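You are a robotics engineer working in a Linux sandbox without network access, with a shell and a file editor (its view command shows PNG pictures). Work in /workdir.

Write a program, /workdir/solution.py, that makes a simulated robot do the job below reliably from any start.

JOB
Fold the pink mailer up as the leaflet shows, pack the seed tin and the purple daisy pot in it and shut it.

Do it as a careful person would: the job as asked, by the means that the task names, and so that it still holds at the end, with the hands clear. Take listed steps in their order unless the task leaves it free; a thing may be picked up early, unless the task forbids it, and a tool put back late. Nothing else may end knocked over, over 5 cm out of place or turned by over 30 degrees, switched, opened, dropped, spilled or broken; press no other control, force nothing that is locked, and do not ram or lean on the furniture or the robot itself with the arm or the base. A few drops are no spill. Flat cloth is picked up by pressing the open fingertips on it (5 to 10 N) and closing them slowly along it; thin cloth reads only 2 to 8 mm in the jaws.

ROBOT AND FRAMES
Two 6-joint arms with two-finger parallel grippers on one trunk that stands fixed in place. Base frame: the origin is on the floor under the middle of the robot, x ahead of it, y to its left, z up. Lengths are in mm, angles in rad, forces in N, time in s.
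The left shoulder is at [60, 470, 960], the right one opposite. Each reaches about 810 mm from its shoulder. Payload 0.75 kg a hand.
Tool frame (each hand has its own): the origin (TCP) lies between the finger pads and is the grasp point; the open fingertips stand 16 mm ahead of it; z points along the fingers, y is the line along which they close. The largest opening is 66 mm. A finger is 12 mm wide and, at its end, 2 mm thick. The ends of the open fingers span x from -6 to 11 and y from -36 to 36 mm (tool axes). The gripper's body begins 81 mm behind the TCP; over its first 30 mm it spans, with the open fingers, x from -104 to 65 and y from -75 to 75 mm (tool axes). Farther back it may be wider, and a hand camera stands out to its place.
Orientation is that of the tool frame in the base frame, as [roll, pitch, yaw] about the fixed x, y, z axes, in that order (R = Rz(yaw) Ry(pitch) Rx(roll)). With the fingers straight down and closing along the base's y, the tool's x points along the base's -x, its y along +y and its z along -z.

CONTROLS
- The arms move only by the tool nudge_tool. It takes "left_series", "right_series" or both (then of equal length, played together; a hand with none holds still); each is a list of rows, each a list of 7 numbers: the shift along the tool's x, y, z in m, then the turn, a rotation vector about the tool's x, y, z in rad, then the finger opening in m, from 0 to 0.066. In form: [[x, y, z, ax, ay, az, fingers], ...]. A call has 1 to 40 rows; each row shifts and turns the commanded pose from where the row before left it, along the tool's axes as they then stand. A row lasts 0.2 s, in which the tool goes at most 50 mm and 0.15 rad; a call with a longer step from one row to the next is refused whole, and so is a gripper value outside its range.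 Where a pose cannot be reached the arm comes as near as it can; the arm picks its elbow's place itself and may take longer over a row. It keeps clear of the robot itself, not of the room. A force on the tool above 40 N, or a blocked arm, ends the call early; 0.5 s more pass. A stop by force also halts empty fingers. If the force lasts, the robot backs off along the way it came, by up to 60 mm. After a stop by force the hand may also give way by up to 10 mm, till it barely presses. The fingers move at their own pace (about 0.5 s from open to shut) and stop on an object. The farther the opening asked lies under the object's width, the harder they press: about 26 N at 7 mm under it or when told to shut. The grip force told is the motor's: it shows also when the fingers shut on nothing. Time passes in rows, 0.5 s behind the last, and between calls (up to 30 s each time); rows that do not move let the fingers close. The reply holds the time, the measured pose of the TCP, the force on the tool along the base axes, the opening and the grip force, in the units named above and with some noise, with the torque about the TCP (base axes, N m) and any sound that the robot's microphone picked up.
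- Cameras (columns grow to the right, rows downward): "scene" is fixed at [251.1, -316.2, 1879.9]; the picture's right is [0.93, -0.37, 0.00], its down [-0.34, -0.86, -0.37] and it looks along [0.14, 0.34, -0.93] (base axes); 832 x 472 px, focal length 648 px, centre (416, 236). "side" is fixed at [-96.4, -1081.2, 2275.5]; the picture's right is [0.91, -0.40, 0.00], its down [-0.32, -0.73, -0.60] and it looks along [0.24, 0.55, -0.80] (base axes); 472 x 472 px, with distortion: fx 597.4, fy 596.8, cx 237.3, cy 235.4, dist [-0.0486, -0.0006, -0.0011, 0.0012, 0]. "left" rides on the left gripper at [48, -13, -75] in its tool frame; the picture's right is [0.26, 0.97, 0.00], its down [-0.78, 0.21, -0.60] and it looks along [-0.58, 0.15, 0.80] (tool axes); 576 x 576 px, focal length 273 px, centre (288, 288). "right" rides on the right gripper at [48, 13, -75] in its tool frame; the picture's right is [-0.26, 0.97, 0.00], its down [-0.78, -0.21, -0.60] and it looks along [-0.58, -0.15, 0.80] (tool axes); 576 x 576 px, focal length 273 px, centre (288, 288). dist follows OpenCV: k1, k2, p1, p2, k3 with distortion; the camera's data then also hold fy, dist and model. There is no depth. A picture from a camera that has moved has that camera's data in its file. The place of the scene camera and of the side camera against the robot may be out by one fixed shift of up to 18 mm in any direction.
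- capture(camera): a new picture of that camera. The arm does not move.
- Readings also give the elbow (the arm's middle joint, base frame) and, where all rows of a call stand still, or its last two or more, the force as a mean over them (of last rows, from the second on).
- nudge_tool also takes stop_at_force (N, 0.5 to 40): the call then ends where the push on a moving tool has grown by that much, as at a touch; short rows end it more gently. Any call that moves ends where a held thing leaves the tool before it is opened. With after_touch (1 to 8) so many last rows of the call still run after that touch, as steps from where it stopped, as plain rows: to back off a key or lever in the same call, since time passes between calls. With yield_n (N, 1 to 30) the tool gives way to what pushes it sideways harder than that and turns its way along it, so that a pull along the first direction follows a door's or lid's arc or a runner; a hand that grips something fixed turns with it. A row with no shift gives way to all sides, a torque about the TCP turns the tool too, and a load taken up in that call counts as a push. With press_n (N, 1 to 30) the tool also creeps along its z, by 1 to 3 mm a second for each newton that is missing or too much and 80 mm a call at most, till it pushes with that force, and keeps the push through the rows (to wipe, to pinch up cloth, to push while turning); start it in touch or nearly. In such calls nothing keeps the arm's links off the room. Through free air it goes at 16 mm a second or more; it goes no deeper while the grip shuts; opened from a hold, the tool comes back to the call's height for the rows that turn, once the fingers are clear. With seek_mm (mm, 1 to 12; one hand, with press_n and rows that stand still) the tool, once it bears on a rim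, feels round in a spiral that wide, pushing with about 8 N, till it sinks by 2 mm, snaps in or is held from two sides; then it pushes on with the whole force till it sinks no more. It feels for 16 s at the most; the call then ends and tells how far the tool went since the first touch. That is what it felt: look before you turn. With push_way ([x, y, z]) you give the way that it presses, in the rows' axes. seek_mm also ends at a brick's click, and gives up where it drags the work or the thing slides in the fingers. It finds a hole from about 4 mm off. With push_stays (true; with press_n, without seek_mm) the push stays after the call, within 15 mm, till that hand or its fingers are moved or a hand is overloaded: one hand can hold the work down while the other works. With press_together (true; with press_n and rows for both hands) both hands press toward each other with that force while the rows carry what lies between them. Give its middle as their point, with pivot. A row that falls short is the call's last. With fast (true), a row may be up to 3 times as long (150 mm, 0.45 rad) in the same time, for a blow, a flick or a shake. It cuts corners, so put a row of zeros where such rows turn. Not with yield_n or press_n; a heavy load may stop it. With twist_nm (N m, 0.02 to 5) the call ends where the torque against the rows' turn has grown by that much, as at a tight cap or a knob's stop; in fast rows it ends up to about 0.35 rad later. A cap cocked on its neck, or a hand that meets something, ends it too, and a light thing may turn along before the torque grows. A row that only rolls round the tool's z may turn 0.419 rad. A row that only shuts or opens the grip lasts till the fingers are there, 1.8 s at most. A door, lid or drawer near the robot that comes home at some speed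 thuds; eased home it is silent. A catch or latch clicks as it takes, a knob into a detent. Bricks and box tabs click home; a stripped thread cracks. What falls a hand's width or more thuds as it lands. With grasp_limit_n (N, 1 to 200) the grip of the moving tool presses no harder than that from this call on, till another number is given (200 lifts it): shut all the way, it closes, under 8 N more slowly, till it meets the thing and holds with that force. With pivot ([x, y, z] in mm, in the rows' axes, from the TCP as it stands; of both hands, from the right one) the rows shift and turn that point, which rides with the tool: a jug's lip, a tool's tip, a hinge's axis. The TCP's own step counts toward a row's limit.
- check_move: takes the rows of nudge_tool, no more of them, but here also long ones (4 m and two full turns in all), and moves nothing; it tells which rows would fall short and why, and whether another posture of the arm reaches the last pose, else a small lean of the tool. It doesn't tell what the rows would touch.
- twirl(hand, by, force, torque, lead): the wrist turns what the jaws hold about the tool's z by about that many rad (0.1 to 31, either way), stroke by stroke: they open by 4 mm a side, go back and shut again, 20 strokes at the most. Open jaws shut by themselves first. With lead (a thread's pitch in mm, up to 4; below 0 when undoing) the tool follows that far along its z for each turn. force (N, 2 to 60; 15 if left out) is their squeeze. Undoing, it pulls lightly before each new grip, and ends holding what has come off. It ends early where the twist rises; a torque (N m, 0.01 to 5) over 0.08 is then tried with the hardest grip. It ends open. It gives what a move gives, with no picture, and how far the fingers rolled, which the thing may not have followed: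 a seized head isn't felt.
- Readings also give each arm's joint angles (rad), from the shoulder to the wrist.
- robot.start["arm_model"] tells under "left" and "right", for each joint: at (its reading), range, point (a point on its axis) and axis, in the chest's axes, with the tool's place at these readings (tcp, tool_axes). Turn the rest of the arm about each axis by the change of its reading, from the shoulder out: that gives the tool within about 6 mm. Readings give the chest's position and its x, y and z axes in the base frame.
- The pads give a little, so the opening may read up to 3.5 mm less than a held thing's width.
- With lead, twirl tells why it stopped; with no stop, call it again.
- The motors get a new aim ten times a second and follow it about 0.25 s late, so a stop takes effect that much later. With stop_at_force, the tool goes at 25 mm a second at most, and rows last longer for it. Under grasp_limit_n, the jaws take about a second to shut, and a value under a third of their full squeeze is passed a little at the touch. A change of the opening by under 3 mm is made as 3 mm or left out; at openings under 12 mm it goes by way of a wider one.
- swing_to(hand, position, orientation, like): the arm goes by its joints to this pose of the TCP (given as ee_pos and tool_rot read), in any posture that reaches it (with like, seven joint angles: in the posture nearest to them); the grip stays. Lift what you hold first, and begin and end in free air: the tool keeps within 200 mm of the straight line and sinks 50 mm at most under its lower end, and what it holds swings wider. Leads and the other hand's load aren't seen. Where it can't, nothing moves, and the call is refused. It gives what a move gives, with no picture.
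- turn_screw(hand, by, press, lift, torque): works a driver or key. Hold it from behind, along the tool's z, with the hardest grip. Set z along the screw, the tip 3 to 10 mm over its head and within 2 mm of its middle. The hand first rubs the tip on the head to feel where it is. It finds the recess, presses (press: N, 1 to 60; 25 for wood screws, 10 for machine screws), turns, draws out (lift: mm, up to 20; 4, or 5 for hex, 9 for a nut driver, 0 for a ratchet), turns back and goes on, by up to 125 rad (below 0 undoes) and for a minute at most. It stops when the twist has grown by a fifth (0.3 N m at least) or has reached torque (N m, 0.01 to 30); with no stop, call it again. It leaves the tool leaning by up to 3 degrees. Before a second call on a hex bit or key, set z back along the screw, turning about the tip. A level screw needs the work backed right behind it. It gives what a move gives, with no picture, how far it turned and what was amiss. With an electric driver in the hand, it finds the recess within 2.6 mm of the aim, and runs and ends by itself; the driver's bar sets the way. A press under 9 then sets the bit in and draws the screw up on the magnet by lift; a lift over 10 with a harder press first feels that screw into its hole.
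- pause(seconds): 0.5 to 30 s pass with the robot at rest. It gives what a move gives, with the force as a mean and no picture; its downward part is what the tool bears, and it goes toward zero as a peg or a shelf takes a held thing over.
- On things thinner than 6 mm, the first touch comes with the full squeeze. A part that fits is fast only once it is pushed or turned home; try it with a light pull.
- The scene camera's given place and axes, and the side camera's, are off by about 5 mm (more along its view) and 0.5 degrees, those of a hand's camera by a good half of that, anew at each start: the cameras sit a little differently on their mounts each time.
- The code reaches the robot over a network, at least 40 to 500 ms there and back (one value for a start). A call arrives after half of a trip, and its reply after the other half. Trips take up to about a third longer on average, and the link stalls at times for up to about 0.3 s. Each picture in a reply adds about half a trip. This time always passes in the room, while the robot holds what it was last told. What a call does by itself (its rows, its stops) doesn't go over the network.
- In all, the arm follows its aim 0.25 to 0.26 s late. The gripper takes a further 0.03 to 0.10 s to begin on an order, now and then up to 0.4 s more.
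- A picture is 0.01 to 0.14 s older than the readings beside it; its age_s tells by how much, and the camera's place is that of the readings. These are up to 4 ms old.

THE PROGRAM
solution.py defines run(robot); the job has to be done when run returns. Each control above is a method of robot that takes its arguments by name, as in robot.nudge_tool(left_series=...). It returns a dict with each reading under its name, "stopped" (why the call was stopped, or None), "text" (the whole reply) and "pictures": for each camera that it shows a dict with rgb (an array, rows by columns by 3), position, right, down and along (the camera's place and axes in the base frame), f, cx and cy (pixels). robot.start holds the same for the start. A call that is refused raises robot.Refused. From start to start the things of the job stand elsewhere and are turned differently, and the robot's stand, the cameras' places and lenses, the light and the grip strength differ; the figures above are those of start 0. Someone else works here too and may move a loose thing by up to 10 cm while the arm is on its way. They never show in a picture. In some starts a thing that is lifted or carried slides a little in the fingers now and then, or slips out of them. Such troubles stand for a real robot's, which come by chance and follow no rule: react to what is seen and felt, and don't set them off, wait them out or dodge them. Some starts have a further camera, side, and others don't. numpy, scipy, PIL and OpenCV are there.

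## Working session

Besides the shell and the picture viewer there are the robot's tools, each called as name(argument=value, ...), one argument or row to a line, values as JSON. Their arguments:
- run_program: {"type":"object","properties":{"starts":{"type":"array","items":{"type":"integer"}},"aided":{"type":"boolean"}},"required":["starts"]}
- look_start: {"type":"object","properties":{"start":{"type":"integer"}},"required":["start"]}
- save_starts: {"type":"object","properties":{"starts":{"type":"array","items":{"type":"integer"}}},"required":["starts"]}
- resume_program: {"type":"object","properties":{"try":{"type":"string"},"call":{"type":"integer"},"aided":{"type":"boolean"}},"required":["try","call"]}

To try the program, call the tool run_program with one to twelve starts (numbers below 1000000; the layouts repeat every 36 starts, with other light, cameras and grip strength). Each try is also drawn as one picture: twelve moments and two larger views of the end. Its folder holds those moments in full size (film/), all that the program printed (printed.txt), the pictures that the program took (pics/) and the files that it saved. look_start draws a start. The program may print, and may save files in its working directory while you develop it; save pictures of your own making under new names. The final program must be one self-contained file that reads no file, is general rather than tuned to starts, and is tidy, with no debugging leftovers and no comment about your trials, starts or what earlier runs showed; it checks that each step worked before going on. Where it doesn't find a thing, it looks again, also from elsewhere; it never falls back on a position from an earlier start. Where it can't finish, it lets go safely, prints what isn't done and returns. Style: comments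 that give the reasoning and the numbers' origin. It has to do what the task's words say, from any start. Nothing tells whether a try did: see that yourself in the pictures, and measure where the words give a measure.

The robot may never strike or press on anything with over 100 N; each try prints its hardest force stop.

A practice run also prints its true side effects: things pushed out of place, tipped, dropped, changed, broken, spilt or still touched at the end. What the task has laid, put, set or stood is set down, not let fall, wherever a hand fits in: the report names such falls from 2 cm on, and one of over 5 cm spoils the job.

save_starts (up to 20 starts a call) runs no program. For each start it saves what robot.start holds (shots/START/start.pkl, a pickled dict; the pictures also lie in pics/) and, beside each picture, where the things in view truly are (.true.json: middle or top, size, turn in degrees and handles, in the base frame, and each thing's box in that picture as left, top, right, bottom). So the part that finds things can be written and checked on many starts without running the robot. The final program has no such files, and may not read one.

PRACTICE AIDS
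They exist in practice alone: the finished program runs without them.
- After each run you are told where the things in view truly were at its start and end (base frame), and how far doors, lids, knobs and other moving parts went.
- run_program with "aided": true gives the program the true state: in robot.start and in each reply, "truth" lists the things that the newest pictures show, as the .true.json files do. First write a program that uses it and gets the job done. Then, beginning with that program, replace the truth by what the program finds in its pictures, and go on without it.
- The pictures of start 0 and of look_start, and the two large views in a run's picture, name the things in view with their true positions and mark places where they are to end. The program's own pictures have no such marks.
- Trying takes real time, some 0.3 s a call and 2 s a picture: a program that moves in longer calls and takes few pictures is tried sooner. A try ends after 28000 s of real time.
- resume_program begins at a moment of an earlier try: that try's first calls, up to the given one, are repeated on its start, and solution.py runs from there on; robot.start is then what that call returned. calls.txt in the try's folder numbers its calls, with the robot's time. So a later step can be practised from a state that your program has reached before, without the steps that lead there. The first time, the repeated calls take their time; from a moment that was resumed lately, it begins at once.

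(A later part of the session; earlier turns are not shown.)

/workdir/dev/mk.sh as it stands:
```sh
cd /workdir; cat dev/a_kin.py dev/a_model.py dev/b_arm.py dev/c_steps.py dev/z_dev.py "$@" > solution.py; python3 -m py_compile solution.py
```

```bash
cd /workdir; cat src/4_see.py
```

```text
# ---------------------------------------------------------------- seeing

NAMES = list(PANELS)
CREASES = NAMES[1:]
TABLE_COLOUR = vec(118, 140, 163)
CAMERA_ON_HAND = vec(48, -13, -75)


def rim_points(step=4.0):
    """Points along the rim of every panel, the outward direction there, and the panel."""
    rows = []
    for i, name in enumerate(NAMES):
        a = np.array(PANELS[name][3], float)
        b = np.roll(a, -1, 0)
        way = np.sign((a[:, 0] * b[:, 1] - a[:, 1] * b[:, 0]).sum())
        for p, q in zip(a, b):
            count, d = max(1, int(np.linalg.norm(q - p) / step)), unit(q - p)
            rows += [(*(p + (q - p) * (k + 0.5) / count), 0, way * d[1], -way * d[0], 0, i) for k in range(count)]
    rows = np.array(rows)
    return rows[:, :3], rows[:, 3:6], rows[:, 6].astype(int)


def panel_map():
    """Which panel lies at each half millimetre of the flat blank."""
    labels = np.full((1280, 1280), -1, np.int16)
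    for i, name in enumerate(NAMES):
        cv2.fillPoly(labels, [np.round(np.array(PANELS[name][3]) * 16 + 5116).astype(np.int32)], i, shift=3)
    return labels


def hangs_on(name, crease):
    return name == crease or (name is not None and hangs_on(PANELS[name][0], crease))


RIM, RIM_OUT, RIM_PANEL = rim_points()
PANEL_MAP = panel_map()
HANGS_ON = np.array([[hangs_on(name, crease) for crease in CREASES] for name in NAMES])


class Shape:
    """The mailer in the base frame. Its state is x, y, heading and the creases' angles, in mm and degrees."""

    def __init__(self, state):
        self.state = state
        self.origin, self.axes = vec(*state[:2], TABLE), yawed(np.radians(state[2]))
        poses = panel_poses(dict(zip(CREASES, state[3:])))
        self.turns = self.axes @ np.array([poses[name][0] for name in NAMES])
        self.shifts = np.array([poses[name][1] for name in NAMES]) @ self.axes.T + self.origin

    def hit(self, place, rays):
        """The panel that each ray from this place meets first, or -1."""
        start = np.einsum('pji,pj->pi', self.turns, place - self.shifts).astype(np.float32)[:, :, None]
        way = self.turns.transpose(0, 2, 1).astype(np.float32) @ rays.T.astype(np.float32)
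        far = -start[:, 2] / (way[:, 2] + 1e-9)
        cell = np.clip(2 * (start[:, :2] + far[:, None] * way[:, :2]) + 640, 0, 1279).astype(np.int32)
        far[(far < 0) | (PANEL_MAP[cell[:, 1], cell[:, 0]] != np.arange(len(NAMES))[:, None])] = np.inf
        return np.where(far.min(0) < np.inf, far.argmin(0), -1)

    def rates(self, points, panels):
        """How points on these panels move with each number of the state."""
        pivots = np.array([self.turns[i] @ vec(*PANELS[name][1], 0) + self.shifts[i] for i, name in enumerate(NAMES) if i])
        axes = np.array([self.turns[i] @ vec(*PANELS[name][2], 0) for i, name in enumerate(NAMES) if i])
        folds = np.cross(axes, points[:, None] - pivots) * HANGS_ON[panels][:, :, None]
        turns = np.concatenate([np.cross(UP, points - self.origin)[:, None], folds], 1)
        return np.concatenate([np.tile(np.eye(3)[:2], (len(points), 1, 1)), np.radians(turns)], 1)


def sample(image, pixels):
    pixels = pixels.astype(np.float32)
    return cv2.remap(image, pixels[..., 0], pixels[..., 1], cv2.INTER_LINEAR, borderValue=0)


class View:
    """A picture, with its camera's pose and how far that may be out (rad, mm)."""

    def __init__(self, picture, axes, place, slack):
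        self.axes, self.place, self.slack = axes, place, slack
        self.f, self.centre = picture['f'], vec(picture['cx'], picture['cy']) - 0.5
        rgb = cv2.GaussianBlur(np.asarray(picture['rgb'], np.float32), (0, 0), 0.7)
        r, g, b = rgb.transpose(2, 0, 1)
        self.card = ((r - g > np.minimum(0.08 * r, 0.5 * (255 - g)) + 3) & (r > 70) & (g - b < 0.25 * (r - g))).astype(np.float32)
        bluish = rgb[(rgb[..., 2] > rgb[..., 0] + 15) & (rgb[..., 1] > 70)]
        self.rgb = rgb * (TABLE_COLOUR / np.median(bluish, 0) if len(bluish) > 2000 else np.ones(3)).astype(np.float32)
        r, g, b = self.rgb.transpose(2, 0, 1)
        self.table = ((b - r > 0.07 * b + 2) & (g > r) & (g > 40)).astype(np.float32)
        self.warmth = r - b

    def project(self, points):
        seen = (points - self.place) @ self.axes
        return self.centre + self.f * seen[..., :2] / np.maximum(seen[..., 2:], 1)

    def rays(self, pixels):
        return np.c_[(pixels - self.centre) / self.f, np.ones(len(pixels))] @ self.axes.T

    def within(self, points, pixels):
        return ((points - self.place) @ self.axes[:, 2] > 30) & (pixels > 3).all(-1) & (pixels < vec(*self.card.shape[::-1]) - 4).all(-1)

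    def edges(self, shape):
        """The panel rims that this camera should see: their points, panels, pixels and
        outward directions in the picture, and the panel seen beyond each (-1 for none)."""
        turns = shape.turns[RIM_PANEL]
        points = np.einsum('nij,nj->ni', turns, RIM) + shape.shifts[RIM_PANEL]
        out, face = np.einsum('nij,nj->ni', turns, RIM_OUT), turns[:, :, 2]
        middle = self.project(points)
        along = self.project(points + np.cross(face, out)) - middle
        across = along[:, ::-1] * (1, -1) / (np.linalg.norm(along, axis=1, keepdims=True) + 1e-9)
        across *= np.sign(((self.project(points + out) - middle) * across).sum(1, keepdims=True))
        points = points + 0.75 * face * np.sign(((self.project(points + face) - middle) * across).sum(1, keepdims=True))
        pixels = self.project(points)
        shown = self.within(points, pixels) & (shape.hit(self.place, self.rays(middle - 1.2 * across)) == RIM_PANEL)
        beyond = shape.hit(self.place, self.rays(pixels[shown] + 2.5 * across[shown]))
        return points[shown], RIM_PANEL[shown], pixels[shown], across[shown], beyond

    def match(self, shape, reach):
        """Rim points that have a step from card to table within `reach` pixels, and where that is."""
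        points, panels, pixels, across, beyond = self.edges(shape)
        if not len(points):
            return points, panels, pixels, across
        steps = np.arange(-reach - 3, reach + 3.1, 0.5)
        line = pixels[:, None] + across[:, None] * steps[:, None]
        warmth, steps = sample(self.warmth, line), steps[6:-6]
        rise = (warmth[:, 5:-7] - warmth[:, 7:-5]) * (sample(self.card, line)[:, :-12] > 0.5) * (sample(self.table, line)[:, 12:] > 0.5)
        best, rows = np.argmax(rise / (1 + (steps / reach) ** 2), 1), np.arange(len(rise))
        near = np.clip(best[:, None] + np.arange(-3, 4), 0, len(steps) - 1)
        weight = np.maximum(rise[rows[:, None], near], 0) ** 2 + 1e-6
        found = pixels + across * ((weight * steps[near]).sum(1) / weight.sum(1))[:, None]
        good = (beyond < 0) & (rise[rows, best] > 8)
        return points[good], panels[good], found[good], across[good]


def fit(views, state, spread, reaches):
    """Moves the mailer's state and the views' cameras till the rims lie on the pictures'
    edges. `spread` tells how far each number of the state may be out. Returns the new
    state and the number of rim points that then fit to within a pixel."""
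    spread = np.concatenate([spread] + [np.repeat(view.slack, 3) for view in views])
    moved, size, state = np.zeros(len(spread)), len(state), state.copy()
    for reach in reaches:
        shape, rows, misses = Shape(state), [], []
        for i, view in enumerate(views):
            points, panels, found, across = view.match(shape, reach)
            seen = (points - view.place) @ view.axes
            slope = view.f / seen[:, 2:] * np.c_[across, -(across * seen[:, :2]).sum(1) / seen[:, 2]] @ view.axes.T
            row = np.zeros((len(points), len(spread)))
            row[:, :size] = np.einsum('nkj,nj->nk', shape.rates(points, panels), slope)
            row[:, size + 6 * i:size + 6 * i + 6] = np.c_[np.cross(slope, points - view.place), -slope]
            rows.append(row * spread)
            misses.append(((view.project(points) - found) * across).sum(1))
        rows, misses, step = np.vstack(rows), np.concatenate(misses), np.zeros(len(spread))
        for scale in (reach / 2, reach / 4, reach / 6):
            weight = 1 / (1 + ((misses + rows @ step) / max(scale, 0.5)) ** 2) ** 2 / max(scale, 1)
            step = -np.linalg.solve(rows.T @ (rows * weight[:, None]) + np.eye(len(spread)), rows.T @ (weight * misses) + moved)
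        moved += step
        change = step * spread
        state += change[:size]
        for view, own in zip(views, change[size:].reshape(-1, 6)):
            view.axes, view.place = turn(own[:3]) @ view.axes, view.place + own[3:]
    return state, int((abs(misses + rows @ step) < 1).sum())


CELL = 4.0
MAP = np.mgrid[60:900:CELL, -520:620:CELL].transpose(1, 2, 0)


def from_above(view, image, height=0.0):
    """What a view shows of a level plane over the table, cell by cell."""
    points = np.dstack([MAP, np.full(MAP.shape[:2], TABLE + height)])
    pixels = view.project(points)
    return sample(image, np.where(view.within(points, pixels)[..., None], pixels, -9))


def search(views, state):
    """Where on the table, at any heading, the flat blank's outline covers most card and
    least table. Returns that state and the share of the outline that was seen as card."""
    evidence = sum(from_above(view, view.card - view.table) for view in views).clip(-1, 1)
    best = (-np.inf, state)
    for heading in range(-180, 180, 3):
        stencil = np.zeros((151, 151), np.float32)
        for _, _, _, outline in PANELS.values():
            corners = np.array(outline) @ yawed(np.radians(heading))[:2, :2].T / CELL + 75
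            cv2.fillPoly(stencil, [np.round(corners[:, ::-1] * 8).astype(np.int32)], 1, shift=3)
        score = cv2.filter2D(evidence, -1, stencil / stencil.sum(), borderType=cv2.BORDER_CONSTANT)
        if score.max() > best[0]:
            best = (score.max(), np.r_[MAP[np.unravel_index(score.argmax(), score.shape)], heading, state[3:]])
    return best[1], best[0]


def given_pose(picture):
    u, _, vt = np.linalg.svd(np.column_stack([picture['right'], picture['down'], picture['along']]))
    return u @ vt, np.array(picture['position'], float)


class Eyes:
    """The cameras, their calibration, and what they have shown of the mailer."""

    def __init__(self, robot, arms):
        self.robot, self.arms = robot, arms
        self.mount = {hand: np.zeros(6) for hand in SIDE}
        self.scene = None
        self.angles = dict.fromkeys(CREASES, 0.0)
        self.sightings = []

    def state(self):
        axes = self.arms.axes
        return vec(*self.arms.origin[:2], np.degrees(np.arctan2(axes[1, 0], axes[0, 0])), *self.angles.values())

    def believe(self, state):
        self.arms.reframe(vec(*state[:2], TABLE), yawed(np.radians(state[2])))
        self.angles.update(zip(CREASES, state[3:]))

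    def shoot(self, camera):
        return self.robot.capture(camera=camera)['pictures'][camera]

    def camera_pose(self, hand, q, on_tool, offset, mount):
        p, R = forward(hand, q + offset)
        return R @ turn(mount[:3]) @ on_tool[0], p + R @ (on_tool[1] + mount[3:])

    def on_tool(self, hand, picture):
        (axes, place), (p, R) = given_pose(picture), self.arms.arm[hand].measured
        return R.T @ axes, R.T @ (place - p)

    def view(self, camera):
        picture = self.shoot(camera)
        if camera == 'scene':
            return View(picture, *(self.scene or given_pose(picture)), (0.0003, 0.3))
        arm = self.arms.arm[camera]
        return View(picture, *self.camera_pose(camera, arm.q, self.on_tool(camera, picture), arm.offset, self.mount[camera]), (0.004, 1.0))

    def sight(self, hand):
        """Finds the hand's camera against the flat blank, for the calibration."""
        picture, arm, state = self.shoot(hand), self.arms.arm[hand], self.state()
        on_tool = self.on_tool(hand, picture)
        view = View(picture, *self.camera_pose(hand, arm.q, on_tool, arm.offset, self.mount[hand]), (0.1, 25))
        count = fit([view], state, np.zeros(len(state)), (50, 40, 30, 20, 12, 8, 5, 3, 2, 2))[1]
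        if count >= 100:
            self.sightings.append((hand, arm.q, on_tool, self.arms.from_base(view.place, view.axes), view))
            self.calibrate()
        return count >= 100

    def calibrate(self):
        """The joints read some degrees off, the same all through a start. These offsets, the
        cameras' seats on the hands and the blank's place are what best explains all sightings."""
        state = self.state()
        spread = np.r_[30, 30, 3, np.tile(np.r_[0.02, 0.02, 0.02, 0.06, 0.06, 0.06, [0.005] * 3, [2.5] * 3], 2)]

        def misses(x):
            change, out = x * spread, [x]
            origin, axes = vec(*(state[:2] + change[:2]), TABLE), yawed(np.radians(state[2] + change[2]))
            for hand, q, on_tool, (place, seen), _ in self.sightings:
                own = change[3:15] if hand == LEFT else change[15:]
                R, c = self.camera_pose(hand, q, on_tool, own[:6], own[6:])
                error = axes @ seen @ R.T
                ahead = 90 * forward(hand, q)[1][:, 2]
                out += [(origin + axes @ place + error @ ahead - c - ahead) / 0.7, turn_of(error) / 0.004]
            return np.concatenate(out)

        change = least_squares(misses, np.zeros(len(spread)), loss='soft_l1', f_scale=2).x * spread
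        for hand, own in zip(SIDE, change[3:].reshape(2, 12)):
            self.arms.arm[hand].recalibrate(own[:6])
            self.mount[hand] = own[6:]
        state[:3] += change[:3]
        self.believe(state)

    def find_blank(self):
        """The scene camera alone places the blank better than the hands' do before their calibration."""
        flat = np.zeros(3 + len(CREASES))
        for cameras in (['scene'], list(SIDE)):
            views = [self.view(camera) for camera in cameras]
            state, share = search(views, flat)
            if share > 0.55:
                self.believe(state)
                self.overview = views[0]
                return True
        return False

    def finish_survey(self):
        """Sets the scene camera by the blank and maps where the table is bare."""
        if min(sum(sighting[0] == hand for sighting in self.sightings) for hand in SIDE) < 3:
            raise Trouble('the hands had too few good views of the blank')
        self.scene, state = None, self.state()
        scene = self.view('scene')
        scene.slack = (0.01, 12)
        before, after = (search([view], state)[0] for view in (self.overview, scene))
        if np.linalg.norm((after - before)[:3]) > 9:
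            raise Trouble('the blank has been moved')
        fit([scene], state, 0 * state, (20, 14, 10, 6, 4, 3, 2, 2))
        self.scene = (scene.axes, scene.place)
        self.overview.axes, self.overview.place = self.scene
        views = [scene]
        for _, _, _, (place, axes), view in self.sightings:
            view.place, view.axes = self.arms.to_base(place, axes)
            views.append(view)
        self.bare = np.max([from_above(view, np.maximum(view.table, view.card)) for view in views], 0) > 0.5
        self.views = views

    def room(self, things):
        """For each cell, how far it is to the table's edge or to anything but the mailer and these things."""
        for place in things:
            self.bare |= np.linalg.norm(MAP - place, axis=2) < 32
        return CELL * cv2.distanceTransform(cv2.morphologyEx(self.bare.astype(np.uint8), cv2.MORPH_CLOSE, np.ones((5, 5))), cv2.DIST_L2, 5)
```

```bash
cd /workdir; cat src/dev.py src/fake.py src/mk.sh src/all.sh; ls dev; ls runs | tail -30
```

```text
# ================= development wrapper =================
import pickle, builtins, os, sys, time, traceback, copy
np.set_printoptions(precision=1, suppress=True, linewidth=220)
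AIDED_LOOK = True; AIDED_THINGS = True; SAVE = True; RESUME = None; STOP_AFTER = None; CHUNK = 0
_out = open('out.txt', 'w'); _sum = open('sum.txt', 'w')
def log(*a): builtins.print(*a, file=_out, flush=True)
def print(*a): t = ' '.join(map(str, a)); t = t if 'CRASH' in t else t.split('\n')[0][:150]; log('#', t); builtins.print(t, file=_sum, flush=True)
TN = {'front wall': 'front', 'back wall': 'back', 'lid': 'lid', 'tuck flap': 'tuck'}
for _s in SIDE:
    TN.update({_s + ' outer wall': _s + ' outer', _s + ' wall top': _s + ' top', _s + ' inner wall': _s + ' inner',
               _s + ' front ear': _s + ' front ear', _s + ' back ear': _s + ' back ear', _s + ' lid wing': _s + ' wing'})
def short(k): return ''.join(w[0] for w in k.split()).upper() if ' ' in k else k
class Spy:
    def __init__(s, robot):
        s.robot = robot; s.start = robot.start; s.Refused = robot.Refused; s.n = 0; s.ang = dict.fromkeys(CREASES, 0.0); s.things = {}; s.trace = []; s.pose = None; s.stale = []; s.job = None; s.what = ''; s.note(robot.start)
    def note(s, r):
        T = r.get('truth')
        if not T: return
        P = {'front wall': (-54, 0), 'back wall': (54, 0), 'left outer wall': (0, 83.4), 'right outer wall': (0, -83.4)}; a = []; b = []; yaw = s.pose[2] if s.pose is not None else 0
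        for t in T:
            k = t['name'].replace('pink mailer ', ''); s.things[k] = t
            if k in TN: s.ang[TN[k]] = t['now']
            if k == 'pink mailer': a.append((0, 0)); b.append(t['centre'][:2]); yaw = t['yaw'] + 90
            if k in P: a.append(P[k]); b.append(t['pivot'][:2])
        if a:
            a = np.array(a, float); b = np.array(b); da = a - a.mean(0); db = b - b.mean(0)
            ang = np.arctan2((da[:, 0] * db[:, 1] - da[:, 1] * db[:, 0]).sum(), (da * db).sum()) if len(a) > 2 else np.radians(yaw)
            s.pose = vec(*(b.mean(0) - yawed(ang)[:2, :2] @ a.mean(0)), np.degrees(ang))
        seen = {TN[t['name'][12:]]: t for t in T if t['name'][12:] in TN}; s.stale = [k for k in s.ang if k not in seen]
        for wall, kids in (('back', ('lid', 'left back ear', 'right back ear')), ('front', ('left front ear', 'right front ear')), ('left outer', ('left top',)), ('right outer', ('right top',))):
            for k in kids:
                if wall in s.stale and k in seen and s.pose is not None:
                    Rb = yawed(np.radians(s.pose[2])); X = Rb.T @ (vec(*seen[k]['pivot']) - vec(*s.pose[:2], 741.4))
                    out = np.cross(vec(0, 0, 1), vec(*PANELS[wall][2], 0)); a = np.degrees(np.arctan2(X[2], (X - vec(*PANELS[wall][1], 0)) @ out))
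                    if 'ear' in k:
                        ax = Rb.T @ vec(*seen[k]['axis']); ax = ax * np.sign(ax[2] if abs(ax[2]) > .1 else (ax @ out) * (X - vec(*PANELS[wall][1], 0)) @ out); a = np.degrees(np.arctan2(ax[2], ax @ out))
                    s.ang[wall] = a; s.stale.remove(wall)
    def state(s): return None if s.pose is None else vec(*s.pose, *s.ang.values())
    def __getattr__(s, name):
        def f(**k):
            r = getattr(s.robot, name)(**k); s.n += 1; s.note(r)
            for l in r.get('text', '').split('\n'):
                if any(w in l for w in ('short', 'sound', 'heard', 'left the tool', 'stopped')): print('   >>', s.n, l[:160])
            return r
        return f
    def show(s, tag, hands):
        A = s.job.arms; o = f'{s.n} {tag}'
        for h in hands:
            a = A.arm[h]; o += f" |{h[0]} {np.round(A.tip(h)).astype(int)} e{np.round(A.miss(h)).astype(int)} F{np.round(A.axes.T @ a.force).astype(int)}" + (f' w{a.opening:.1f}' if .5 < a.opening < 65 else '')
        box = None
        if s.pose is not None:
            box = (vec(*s.pose[:2], 741.4), s.pose[2], s.things.get('pink mailer', {}).get('tilt', 0)); d = A.axes.T @ (box[0] - A.origin); y = box[1] - s.job.eyes.state()[2]
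            if max(abs(d[:2]).max(), abs(y) * 1.5, box[2]) > 1.5: o += f' box({d[0]:.0f},{d[1]:.0f},{y:.0f},t{box[2]})'
        ang = s.ang if s.pose is not None else s.job.angles
        if not hasattr(s.job, 'shown'): s.job.shown = dict.fromkeys(CREASES, 0)
        ch = {k: round(v) for k, v in ang.items() if abs(v - s.job.shown[k]) >= 1.5}; s.job.shown.update(ch)
        log(re.sub(r'\[ +', '[', re.sub(' +', ' ', o)), *[f'{short(k)}={v}' for k, v in ch.items()])
        s.trace.append(dict(n=s.n, tag=tag, ang=dict(ang), box=box, frame=(A.axes, A.origin), hands={h: (*A.pose(h), A.arm[h].opening) for h in SIDE}, q={h: A.arm[h].aim for h in SIDE}))
S = None
_play = Arms.play
def play(self, tracks, free=False, rest=0, **k):
    f = sys._getframe(1); names = []
    while f and f.f_code.co_name != 'until': names.append(f.f_code.co_name); f = f.f_back
    tag = '.'.join([n for n in names if n not in ('move', '<lambda>', 'play')][:2][::-1])
    n = len(next(iter(tracks.values())))
    try:
        if CHUNK and not free and n > CHUNK:
            for i in range(0, n, CHUNK):
                r = _play(self, {h: t[i:i + CHUNK] for h, t in tracks.items()}, free, rest * (i + CHUNK >= n), **k)
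                if i + CHUNK < n: S.show(tag + '~', tracks)
            return r
        return _play(self, tracks, free, rest, **k)
    finally:
        for h in tracks:
            if abs(tracks[h][-1][0] - self.arm[h].offset - self.arm[h].q).max() > .15: print('   BRANCH', S.n, tag, tracks[h][-1][0] - self.arm[h].offset, self.arm[h].q)
        if not (tag.endswith('settle') or tag.startswith('stand_by')): S.show(tag, tracks)
Arms.play = play
_shoot = Eyes.shoot
def shoot(self, camera):
    p = _shoot(self, camera); S.shots[camera] = p; return p
Eyes.shoot = shoot
def dump(kind, eyes, views, **more):
    if SAVE:
        pics = {c: dict(f=S.shots[c]['f'], cx=S.shots[c]['cx'], cy=S.shots[c]['cy'], png=cv2.imencode('.png', np.asarray(S.shots[c]['rgb']))[1], axes=v[0], place=v[1], slack=v[2]) for c, v in views.items()}
        pickle.dump(dict(kind=kind, what=S.what, n=S.n, pics=pics, truth=S.state(), stale=S.stale, things={k: S.things[k] for k in THINGS if k in S.things},
                         hands={h: (*a.pose(), a.opening, a.q + a.offset) for h, a in eyes.arms.arm.items()}, **more), open(f'look{S.n:04d}.pkl', 'wb'))
_sight = Eyes.sight
def sight(self, hand):
    ok = _sight(self, hand); S.views = {}
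    if ok: v = self.sightings[-1][4]; dump('sight', self, {hand: (v.axes, v.place, v.slack)}, after=self.state(), sighting=self.sightings[-1][:4])
    log(S.n, 'SIGHT', hand, ok, self.state()[:3], np.degrees(self.arms.arm[hand].offset)); return ok
Eyes.sight = sight
_view = Eyes.view
def view(self, camera):
    v = _view(self, camera); S.views[camera] = (v.axes, v.place, v.slack); return v
Eyes.view = view
_look = getattr(Eyes, 'look', None)
def look(self, hands, unsure, moved):
    before = self.state(); S.views = {}; t0 = time.process_time()
    try:
        if AIDED_LOOK:
            for c in ['scene', *SIDE]: self.view(c)
            t = S.state()
            if t is not None: self.believe(t)
        else: _look(self, hands, unsure, moved)
    finally:
        dump('look', self, S.views, before=before, after=self.state(), free=hands, unsure=unsure, moved=moved)
        t, e = S.state(), self.state()
        o = f'{S.n} LOOK {e[:3]} ' + ' '.join(f'{short(k)}={self.angles[k]:.0f}' for k in (unsure if len(unsure) < 8 else CREASES))
        if t is not None and not AIDED_LOOK:
            o += f' | err {(e - t)[:3]} ' + ' '.join(f'{short(k)}{d:+.0f}' + '?' * (k in S.stale) for k, d in zip(CREASES, (e - t)[3:]) if abs(d) > 2.5) + f' {time.process_time() - t0:.1f}s'
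        log(o)
Eyes.look = look
_thing = getattr(Eyes, 'find_thing', None)
def find_thing(self, name, near, hands, *a):
    S.views = {}; p = None
    try:
        if AIDED_THINGS:
            for c in ['scene', *hands]: self.view(c)
            p = vec(*S.things[name]['centre'][:2]) if S.pose is not None or near is None else near
        else: p = _thing(self, name, near, hands, *a)
    finally:
        dump('thing', self, S.views, name=name, near=near, after=self.state()); log(S.n, 'THING', name, p, S.things.get(name, {}).get('centre'))
    return p
Eyes.find_thing = find_thing
def run(robot):
    global S
    S = Spy(robot); S.shots = {}; S.views = {}; job = S.job = Job(S); skip = None
    if RESUME:
        d = pickle.load(open('/workdir/runs/' + RESUME + '.pkl', 'rb')); S.n = d['n']; skip = d['what']
        for h in SIDE: job.arms.arm[h].__dict__.update(d['arm'][h])
        job.arms.reframe(*d['frame']); job.angles.update(d['eyes'].pop('angles')); job.eyes.__dict__.update(d['eyes']); job.holding.update(d['holding']); job.things.update(d['things']); job.done.update(d['done'])
        S.ang.update({k: d['ang'][k] for k in S.stale}); S.things = {**d['sthings'], **S.things}
    try:
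        for i, part in enumerate(job.plan()):
            if skip:
                if part[0] == skip: skip = None
                continue
            S.what = part[0]; log('--', part[0]); t0 = time.process_time(); job.until(*part)
            t = S.state() if S.state() is not None else job.eyes.state()
            print(f'c{S.n}', part[0], *([np.round(t[:3]).astype(int)] + [f'{short(k)}={a:.0f}' for k, a in zip(CREASES, t[3:]) if abs(a - getattr(job, 'told', {}).get(k, 0)) > 3])); job.told = dict(zip(CREASES, t[3:]))
            if part[0] == 'find the mailer' and hasattr(job.eyes, 'views'):
                print('   cal', *[np.degrees(a.offset) for a in job.arms.arm.values()], len(job.eyes.sightings), 'err', (job.eyes.state() - t)[:3])
                if SAVE: pickle.dump(dict(bare=job.eyes.bare), open('map.pkl', 'wb'))
            pickle.dump(dict(n=S.n, what=part[0], arm={h: a.__dict__ for h, a in job.arms.arm.items()}, frame=(job.arms.origin, job.arms.axes), holding=job.holding, things=job.things, done=job.done, ang=S.ang, sthings=S.things,
                             eyes={k: v for k, v in job.eyes.__dict__.items() if k not in ('robot', 'arms', 'views', 'overview', 'sightings')}), open(f'c{S.n}.pkl', 'wb'))
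            if part[0] == STOP_AFTER: break
        else: print('ALL DONE')
    except Unfinished as what:
        print('NOT DONE', what)
    except Exception:
        print('CRASH', traceback.format_exc()[-900:])
    pickle.dump(S.trace, open('trace.pkl', 'wb'))
"""dry run: checks reach and paths only"""
import pickle,sys,os,json,glob
D='/workdir/tmp/dry'+os.environ.get('D',''); os.makedirs(D,exist_ok=True); os.chdir(D); exec(open('/workdir/solution.py').read())
SAVE=False; RESUME=None; AIDED_LOOK=AIDED_THINGS=True; N=int(sys.argv[1])
class Fake:
    class Refused(Exception): pass
    def __init__(s,n):
        s.start=pickle.load(open(f'/workdir/shots/{n}/start.pkl','rb')); s.start['truth']=[t for f in glob.glob(f'/workdir/shots/{n}/pics/*.true.json') for t in json.load(open(f))['things'] if 'mailer' not in t['name']]
        s.r=dict(s.start); del s.r['truth']; s.r['text']=''; s.r['stopped']=None; s.n=0; s.rows=0
    def put(s,h,w):
        a=S.job.arms.arm[h]; q=a.aim-a.offset; p,R=forward(h,q); f=sys._getframe(); names=[]
        while f: names.append(f.f_code.co_name); f=f.f_back
        if w<1: w=2. if 'pinch' in names else 5. if 'squeeze' in names else 9. if 'fold_side' in names else w
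        if w==20 and ('park' in names or 'pack' in names): w=49. if 'tin' in S.what else 40.
        s.r.update({h+'_ee_pos':p,h+'_tool_rot':Rotation.from_matrix(R).as_euler('xyz'),h+'_joint angles':np.insert(q,2,0),h+'_width':w})
    def swing_to(s,**k): return dict(s.r)
    def nudge_tool(s,**k):
        s.n+=1; s.rows+=max(len(k.get(h+'_series',[])) for h in SIDE)
        for h in SIDE:
            for r in k.get(h+'_series',[]): assert np.linalg.norm(r[:3])<=.05 and np.linalg.norm(r[3:6])<=.15 and 0<=r[6]<=.0660001,r
            if h+'_series' in k: s.put(h,r[6]*1000)
        return dict(s.r)
    def capture(s,camera): return dict(s.r,pictures=s.start['pictures'])
    def pause(s,**k): return dict(s.r)
Eyes.view=lambda s,c:None; Eyes.sight=lambda s,h:log('sight',h)
def find_blank(s):
    c0,a=pickle.load(open('/workdir/tmp/poses.pkl','rb'))[N]; s.believe(np.r_[c0,np.degrees(a),np.zeros(len(CREASES))]); return True
Eyes.find_blank=find_blank
def finish(s): s.bare=pickle.load(open('/workdir/tmp/rooms.pkl','rb'))[N]
Eyes.finish_survey=finish
_row=Arm.command_for
def row(s,q,*a):
    if abs(q-s.aim).max()>.3: print('JUMP',s.hand,S.n,s.aim,q)
    return _row(s,q,*a)
Arm.command_for=row; Arm.learn=lambda *a:None
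V={'__name__':'v'}; exec(open('/workdir/dev/viz.py').read(),V); _play2=Arms.play
SW=[]
def play2(s,tracks,free=False,*a,**k):
    hit={}
    for h,t in tracks.items():
        Q=np.array([q for q,_,_ in t]); tr=sys._getframe(1).f_code.co_name=='travel'; Q=Q[-1:] if tr else Q; m=np.minimum(Q-JOINT_RANGE[:,0],JOINT_RANGE[:,1]-Q).min(0)
        if os.environ.get('LIM') and (abs(Q[:,4]).min()<.3 or m.min()<.12): print('LIM',S.n+1,sys._getframe(2).f_code.co_name,h,'q5 %.2f'%abs(Q[:,4]).min(),'j%d %.2f'%(m.argmin()+1,m.min()))
    if RIGHT in tracks and not any(w in S.what for w in ('find','aside','pack')):
        for q,w,_ in tracks[RIGHT]: SW.append((S.what,free,*forward(RIGHT,q),w))
    for h in (tracks if len(sys.argv)>2 else ()):
        for q,w,_ in tracks[h][::2]:
            hands={o:(*s.aim(o),s.arm[o].width) for o in SIDE}; hands[h]=(*s.from_base(*forward(h,q)),w)
            for c in V['contacts'](dict(ang=S.job.angles,hands=hands,frame=(s.axes,s.origin)),1):
                n,d=c.rsplit(' ',1)
                if (free and n[0]==h[0] and 'floor' not in n) or '-r.' in n or 'platform' in n or 'table' in n: hit[n]=min(hit.get(n,99),int(d))
    hit={k:v for k,v in hit.items() if v<8}
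    if hit: print('PATH',S.n+1,hit)
    return _play2(s,tracks,free,*a,**k)
Arms.play=play2
_slide=Job.slide
def slide(s,p):
    if not hasattr(s,'at'): s.at=f'{s.things[TIN]} {s.things[POT]} {np.linalg.norm(s.things[TIN]-s.things[POT]):.0f}'
    _slide(s,p)
Job.slide=slide
if os.environ.get('OFF'):
    OFF=vec(*eval(os.environ['OFF'])); _sl=Job.slide
    def slide2(s,p):
        _sl(s,p); st=s.eyes.state(); st[:3]+=OFF; s.eyes.believe(st); s.done.add(tuple(p))
    Job.slide=slide2; Job.off_place=lambda s,p:tuple(p) not in s.done
f=Fake(N); run(f); builtins.print(N,'dry',f.n,round(f.rows*.2+f.n*.7),[l.strip()[:170] for l in open('sum.txt') if not l.startswith('c') and not l.startswith('PATH')][:4],getattr(S.job,'at',''))
if os.environ.get('SWEEP'):
    pickle.dump(SW,open('/workdir/tmp/sweep.pkl','wb'))
# sh src/mk.sh 'python settings'  -> dev solution ; sh src/mk.sh final -> clean solution
cd /workdir; cat src/1_kin.py src/2_model.py src/3_arm.py src/4_see.py src/5_job.py > solution.py
if [ "$1" != final ]; then cat src/dev.py >> solution.py; [ -f src/exp.py ] && cat src/exp.py >> solution.py; printf '%s\n' "$1" >> solution.py; fi
python3 -m py_compile solution.py
export OMP_NUM_THREADS=1 OPENBLAS_NUM_THREADS=1; cd /workdir
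(for n in $(seq 0 2 35); do D=a python3 src/fake.py $n $1; grep PATH tmp/drya/sum.txt; done > tmp/d0.txt 2>&1 &  for n in $(seq 1 2 35); do D=b python3 src/fake.py $n $1;  grep PATH tmp/dryb/sum.txt; done > tmp/d1.txt 2>&1; wait); cat tmp/d0.txt tmp/d1.txt | sed 's/.JUMP[^,]*]\x27//' | cut -c1-200
a_kin.py
a_model.py
b_arm.py
bot1.py
bot2.py
c_steps.py
card0.py
chk.sh
e1.py
e10.py
e11.py
e12.py
e13.py
e14.py
e15.py
e16.py
e17.py
e18.py
e19.py
e2.py
e20.py
e21.py
e22.py
e23.py
e24.py
e25.py
e26.py
e27.py
e28.py
e29.py
e3.py
e30.py
e31.py
e32.py
e33.py
e34.py
e35.py
e4.py
e5.py
e6.py
e7.py
e8.py
e9.py
end.py
fake.py
kin0.py
last.sh
lib0.py
lib1.py
mk.sh
mont.py
qs.py
srch.py
viz.py
z_dev.py
036_start21
037_start21
038_start21
039_start21
040_start21
041_start21
042_start21
043_start21
044_start21
045_start21
046_start21
047_start21
048_start21
049_start21
050_start21
051_start21
052_start21
053_start21
054_start21
055_start21
056_start21
057_start21
058_start21
059_start21
060_start21
061_start21
062_start21
063_start16
063_start21
063_start7
```

```bash
cd /workdir; cat dev/viz.py; grep -n "fold the left side wall" -A70 runs/063_start21/out.txt | cut -c1-220
```

```text
"""viz.py trace.pkl out.png idx...   draws states and lists contacts"""
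import sys, pickle
exec(open('/workdir/dev/a_kin.py').read()); rv=turn
exec(open('/workdir/dev/a_model.py').read())
from scipy.spatial import ConvexHull
def boxpts(x,y,z): return np.array([[a,b,c] for a in x for b in y for c in z],float)
def hand_parts(h,w):
    P={}
    for s in(1,-1):
        st=[(16,-1.5,6.5,2),(0,-7,11,8.5),(-20,-17,18,18.5),(-50,-30,29,29),(-70,-30,29,29)]
        pts=np.array([[x,s*(w/2+y),z] for z,x0,x1,t in st for x in(x0,x1) for y in(0,t)],float)
        P['tip%+d'%s]=pts[:8]; P['fing%+d'%s]=pts[4:]
    P['rail']=boxpts((-22,22),(-76,76),(-95,-70)); P['body']=boxpts((-32,32),(-42,42),(-210,-95))
    P['cam']=boxpts((22,58),(-13*SIDE[h]-11,-13*SIDE[h]+11),(-95,-70)); P['d405']=boxpts((-125,-32),(-23,23),(-130,-88))
    return P
def panel_pts(step=3):
    S={}
    for n,(_,_,_,poly) in PANELS.items():
        a=np.array(poly,'f4'); g=np.mgrid[a[:,0].min():a[:,0].max():step,a[:,1].min():a[:,1].max():step].reshape(2,-1).T
        g=[p for p in g if cv2.pointPolygonTest(a,(float(p[0]),float(p[1])),False)>=0]
        for p,q in zip(a,np.roll(a,-1,0)): g+=list(np.linspace(p,q,int(np.linalg.norm(q-p)/1.5)+2))
        S[n]=np.c_[np.array(g),np.zeros(len(g))]
    return S
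PP=panel_pts()
def placed(st):
    Rb,tb=np.eye(3),vec(0,0,0)
    if st.get('box'):
        ax,o=st['frame']; Rb=ax.T@yawed(np.radians(st['box'][1])); tb=ax.T@(st['box'][0]-o); tb[2]=0
    return {n:(Rb@Q,Rb@t+tb) for n,(Q,t) in panel_poses(st['ang']).items()}
def contacts(st,within=3):
    out=[]; poses=placed(st); H={}
    for h,(p,R,w) in st['hands'].items():
        for k,pts in hand_parts(h,w).items():
            X=pts@R.T+p; eq=ConvexHull(X).equations; H[h,k]=(X,eq)
            if X[:,2].min()<within and not k.startswith('tip'): out.append(f'{h[0]}.{k}-table {X[:,2].min():.0f}')
            ax,o=st['frame']; B=X@ax.T+o; d=np.maximum(B[:,0]-160,B[:,2]-830).min()
            if d<15: out.append(f'{h[0]}.{k}-platform {d:.0f}')
            for n,(Q,t) in poses.items():
                Y=PP[n]@Q.T+t; d=(Y@eq[:,:3].T+eq[:,3]).max(1); i=d.argmin()
                if d[i]-1.4<within: out.append(f'{h[0]}.{k}-{n} {d[i]-1.4:.0f}')
    for (h,k),(X,eq) in H.items():
        for (h2,k2),(X2,eq2) in H.items():
            if h=='left' and h2=='right':
                d=max((X2@eq[:,:3].T+eq[:,3]).min(0).max(),(X@eq2[:,:3].T+eq2[:,3]).min(0).max())
                if d<15: out.append(f'l.{k}-r.{k2} {d:.0f}')
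    return out
def draw(st,az,el,size=330,scale=.75,centre=(0,0,80)):
    V=pointing(az,el); V=np.column_stack([-V[:,1],V[:,0],V[:,2]]); im=np.full((size,size,3),255,np.uint8); Z=np.full((size,size),1e9); yy,xx=np.mgrid[:size,:size]
    def face(X,col,edge=True):
        Y=(X-centre)@V*scale; Y[:,:2]+=size/2; n=np.cross(Y[1]-Y[0],Y[2]-Y[0]); n/=np.linalg.norm(n)+1e-9
        m=np.zeros((size,size),np.uint8); P=np.round(Y[:,:2]*8).astype('i4'); cv2.fillPoly(m,[P],1,shift=3)
        if edge: cv2.polylines(m,[P],True,2,shift=3)
        i=np.nonzero(m); d=np.clip(Y[0,2]-((xx[i]-Y[0,0])*n[0]+(yy[i]-Y[0,1])*n[1])/(n[2] if abs(n[2])>1e-3 else 1e-3),Y[:,2].min(),Y[:,2].max())
        k=d<Z[i]; i=(i[0][k],i[1][k]); Z[i]=d[k]; im[i]=np.where((m[i]==2)[:,None],60,np.array(col)*(.55+.45*abs(n@unit((.3,.5,.8)))))
    for n,(Q,t) in placed(st).items(): face(np.c_[PANELS[n][3],np.zeros(len(PANELS[n][3]))]@Q.T+t,(120,200,255) if 'ear' in n else (200,180,255))
    for h,(p,R,w) in st['hands'].items():
        for k,pts in hand_parts(h,w).items():
            X=pts@R.T+p
            for s in ConvexHull(X).simplices: face(X[s],(230,150,90) if h=='left' else (110,200,110),False)
    cv2.putText(im,f"{st.get('n','')} {st['tag']}",(2,12),0,.45,(0,0,0),1); return im
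if __name__=='__main__':
    T=pickle.load(open(sys.argv[1],'rb')); a=sys.argv[2:]
    idx=[i for i,s in enumerate(T) if not a or str(s['n']) in a]
    for i in idx: print(T[i]['n'],T[i]['tag'],*contacts(T[i]),sep='; ')
    if a: cv2.imwrite('/workdir/tmp/a.png',np.vstack([np.hstack([draw(T[i],*v) for i in idx]) for v in((0,10),(-90,10),(0,89))]))
354:-- fold the left side wall
355-455 fold_side.travel |l [14 243 33] e[2 3 -2] F[-3 1 3]
356-456 fold_side |l [13 234 9] e[1 2 0] F[-3 0 3]
357-460 fold_side |r [-59 -43 56] e[-2 1 2] F[5 7 -4] w1.8 box(0,-4,-1,t8) front=88 RO=6
358-461 fold_side~ |l [12 203 9] e[0 0 0] F[-4 0 3] box(0,-4,-1,t8)
359-462 fold_side |l [14 197 26] e[2 4 0] F[5 1 -6] box(1,-5,-1,t8) LO=4 LT=2 LI=2
360-463 fold_side~ |r [-57 -36 45] e[0 0 -1] F[-4 -6 5] w1.8 |l [13 185 42] e[1 2 0] F[5 -1 -7] box(3,-5,-2,t0) front=90 LO=21 LT=9 LI=8 RO=1
361-464 fold_side |r [-57 -36 45] e[0 0 -1] F[-2 -5 14] w1.8 |l [13 181 49] e[1 3 -1] F[5 0 -6] box(3,-4,-3,t0) LO=25
362-467 LOOK [382.6  27.4  -5.9] LO=25 LT=9 LI=8
363-468 fold_side~ |l [13 124 87] e[1 2 -4] F[-4 3 1] LO=63 LT=6 LI=5 LFE=87
364-469 fold_side |l [13 89 87] e[1 -1 0] F[-4 3 3] LO=86 LFE=89
365-470 fold_side~ |l [29 78 93] e[5 3 2] F[0 1 -3] LO=90
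366-471 fold_side~ |l [29 71 92] e[7 6 2] F[1 4 -2] LT=11 LI=8 LFE=96
367-472 fold_side~ |l [28 62 91] e[10 6 6] F[-3 6 5] LT=21 LI=10 LFE=105
368-473 fold_side~ |l [24 61 85] e[11 0 8] F[-3 5 3] w21.4 LT=38 LI=12 LFE=108
369-474 fold_side |l [22 59 77] e[10 0 8] F[-3 4 6] w27.2 LT=58
370-475 fold_side~ |l [18 48 56] e[6 -3 7] F[-4 5 5] w34.0 LT=76 LI=44 LFE=102
371-476 fold_side~ |l [15 48 33] e[3 -3 4] F[-1 1 4] w31.7 LT=78 LI=70 LFE=98
372-477 fold_side |l [13 47 22] e[1 -4 3] F[2 -2 4] w34.7 LI=74 LFE=95 LBE=91
373-478 fold_side~ |l [14 70 18] e[2 -2 2] F[8 -7 -3] w16.4 LT=69 LI=106 LFE=90 LBE=90
374-479 fold_side |l [12 70 18] e[0 -4 2] F[9 -6 -1] w11.0 LI=108
375-480 fold_side |l [12 77 18] e[0 -3 2] F[1 -3 -1] w8.8 LI=111
376-481 fold_side |l [12 77 14] e[0 -3 4] F[-5 4 9] w9.0
377-482 fold_side |l [12 77 10] e[0 -3 1] F[1 -1 3] w24.1 LI=104
378-483 fold_side.back_off |l [1 77 108] e[-1 -3 3] F[1 0 -4] w23.9 LO=52 LT=44 LI=64
379-484 fold_side |l [4 78 85] e[0 -2 0] F[-2 1 0] w5.9
380-485 fold_side~ |l [5 77 76] e[1 -3 2] F[0 0 3] w5.9 LI=67
381-486 fold_side~ |l [4 77 70] e[0 -3 1] F[2 -2 12] w5.9 LO=50 LT=47 LI=71
382-487 fold_side |l [4 77 70] e[0 -2 1] F[0 -1 18] w5.9
383-488 fold_side~ |l [3 82 87] e[1 0 -3] F[3 -3 -4] w5.9 LT=44 LI=64
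384-489 fold_side |l [3 82 112] e[3 -3 2] F[1 0 -4] w5.9
385-493 LOOK [383.   27.4  -6.1] LO=50 LT=44 LI=64 back=81
386-494 fold_side.travel |l [13 115 98] e[1 -2 4] F[-5 3 1] w44.8
387-498 fold_side~ |l [13 115 68] e[1 0 1] F[-5 3 3] w44.8
388-499 fold_side~ |l [14 92 71] e[2 0 1] F[-6 4 1] w44.8 LO=53
389-500 fold_side~ |l [15 67 75] e[3 -2 9] F[-10 8 13] w44.8 LO=72
390-501 fold_side |l [14 56 73] e[2 -4 5] F[-7 4 3] w26.8 LO=89
391-502 fold_side~ |l [15 45 68] e[3 -6 19] F[-14 11 24] w34.9 LO=91 LFE=108 LBE=94
392-#    >> 503 stopped in row 4 (left hand): the force on the tool passed its limit at 40 N (the readings are from after the stop); the commanded pose is now the measured one
393-503 fold_side |l [18 43 68] e[0 0 0] F[-1 2 4] w34.4 box(3,-2,-1,t0)
394:# trying again to fold the left side wall: a move ended early: stopped in row 4 (left hand): the force on the tool passed its limit at 40 N (the readings are from after the stop); the commanded pose is now the measur
395-504 recover |l [22 39 73] e[4 -4 5] F[-1 1 -2] w48.4 box(3,-2,-1,t0) LO=86 LFE=101
396-505 recover.back_off |l [14 60 158] e[9 -3 12] F[1 -1 -4] w48.2 box(2,-1,-0,t0) LO=53
397-506 release.back_off |r [-54 -32 47] e[2 2 3] F[-1 -2 -3] w39.8 box(2,-1,-0,t0) front=78
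398-507 release.back_off |r [-54 -54 115] e[2 8 11] F[4 7 -3] w39.8 box(3,-1,-0,t0)
399-514 LOOK [384.9  26.1  -7. ] front=78 back=81 lid=-6 tuck=0 LO=52 LT=43 LI=64 LFE=101 LBE=94 LW=-0 RO=1 RT=1 RI=1 RFE=101 RBE=101 RW=1
400-515 hold_front.travel |r [-63 -54 90] e[0 1 -2] F[-3 -7 2] w49.9
401-516 fold_side.hold_front |r [-64 -37 46] e[-1 -1 1] F[-2 -6 1] w49.9
402-517 fold_side.hold_front |r [-57 -31 46] e[-2 5 0] F[-4 -7 1] w8.6 box(7,1,0,t0)
403-518 hold_front.pinch |r [-56 -31 47] e[-1 5 0] F[-1 -3 1] w1.8 box(2,2,0,t0) front=89 back=79
404-519 fold_side.hold_front |r [-56 -31 46] e[-1 5 0] F[-1 3 14] w1.8 box(2,1,0,t0)
405-522 LOOK [386.8  27.2  -6.9] front=90
406-523 fold_side.travel |l [14 114 96] e[2 0 1] F[-4 3 2] w45.0
407-527 fold_side~ |l [14 114 69] e[2 2 2] F[-4 2 3] w45.0
408-528 fold_side~ |l [15 91 71] e[3 1 1] F[-5 4 2] w45.0
409-529 fold_side~ |l [19 73 72] e[7 5 6] F[-9 9 10] w45.4 LO=65
410-530 fold_side |l [21 62 72] e[9 3 4] F[-3 4 4] w26.6 box(2,-3,-2,t0) LO=80
411-531 fold_side~ |l [21 43 69] e[9 -8 19] F[-5 3 17] w33.8 box(2,-3,-2,t0) LO=90
412-#    >> 532 stopped in row 4 (left hand): the force on the tool passed its limit at 40 N (the readings are from after the stop); the commanded pose is now the measured one
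413-532 fold_side |l [21 42 68] e[0 0 0] F[-3 1 4] w34.0 box(2,-3,-2,t0) LFE=107
414:# trying again to fold the left side wall: a move ended early: stopped in row 4 (left hand): the force on the tool passed its limit at 40 N (the readings are from after the stop); the commanded pose is now the measur
415-533 recover |l [25 40 71] e[4 -2 4] F[2 -1 -2] w48.1 box(2,-3,-2,t0) LO=85 LFE=101
416-534 recover.back_off |l [15 59 157] e[7 -3 10] F[1 -1 -3] w48.1 box(2,-3,-1,t0) LO=52
417-535 release.back_off |r [-54 -31 49] e[2 2 3] F[0 0 -3] w39.8 box(2,-3,-1,t0) front=78
418-536 release.back_off |r [-55 -54 117] e[2 6 11] F[4 8 -2] w39.8 box(2,-3,-1,t0)
419-543 LOOK [389.2  24.2  -8. ] front=78 back=80 lid=-6 tuck=0 LO=52 LT=43 LI=64 LFE=101 LBE=94 LW=-0 RO=1 RT=1 RI=1 RFE=101 RBE=101 RW=1
420-544 hold_front.travel |r [-63 -53 91] e[1 1 0] F[-1 -3 2] w49.9
421-545 fold_side.hold_front |r [-64 -38 45] e[-1 -2 0] F[-3 -6 2] w49.9
422-546 fold_side.hold_front |r [-57 -35 47] e[-2 1 0] F[-2 -6 2] w7.6 box(7,0,1,t0)
423-547 hold_front.pinch |r [-56 -34 47] e[-1 2 1] F[-3 -7 2] w1.8 box(2,-0,0,t0) front=89
424-548 fold_side.hold_front |r [-56 -34 47] e[-1 2 0] F[0 1 15] w1.8 box(2,-0,-0,t0)
425-551 LOOK [391.6  23.8  -8.1] front=90
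426-552 fold_side.travel |l [16 113 96] e[4 0 1] F[-5 3 2] w45.0
427-556 fold_side~ |l [11 113 69] e[-1 1 1] F[-4 4 2] w45.0
428-557 fold_side~ |l [11 90 72] e[-1 0 1] F[-4 3 2] w45.0 LO=54
429-558 fold_side~ |l [14 70 74] e[2 1 8] F[-9 8 10] w45.2 LO=69
430-559 fold_side |l [14 59 73] e[2 0 4] F[-5 5 4] w27.2 LO=86
431-560 fold_side~ |l [14 45 68] e[2 -6 19] F[-10 7 19] w34.6 LO=91
432-#    >> 561 stopped in row 4 (left hand): the force on the tool passed its limit at 40 N (the readings are from after the stop); the commanded pose is now the measured one
433-561 fold_side |l [17 43 68] e[0 0 0] F[4 -5 4] w34.4 box(3,-2,-2,t0) LFE=106
434:# trying again to fold the left side wall: a move ended early: stopped in row 4 (left hand): the force on the tool passed its limit at 40 N (the readings are from after the stop); the commanded pose is now the measur
435:# NOT DONE fold the left side wall
```

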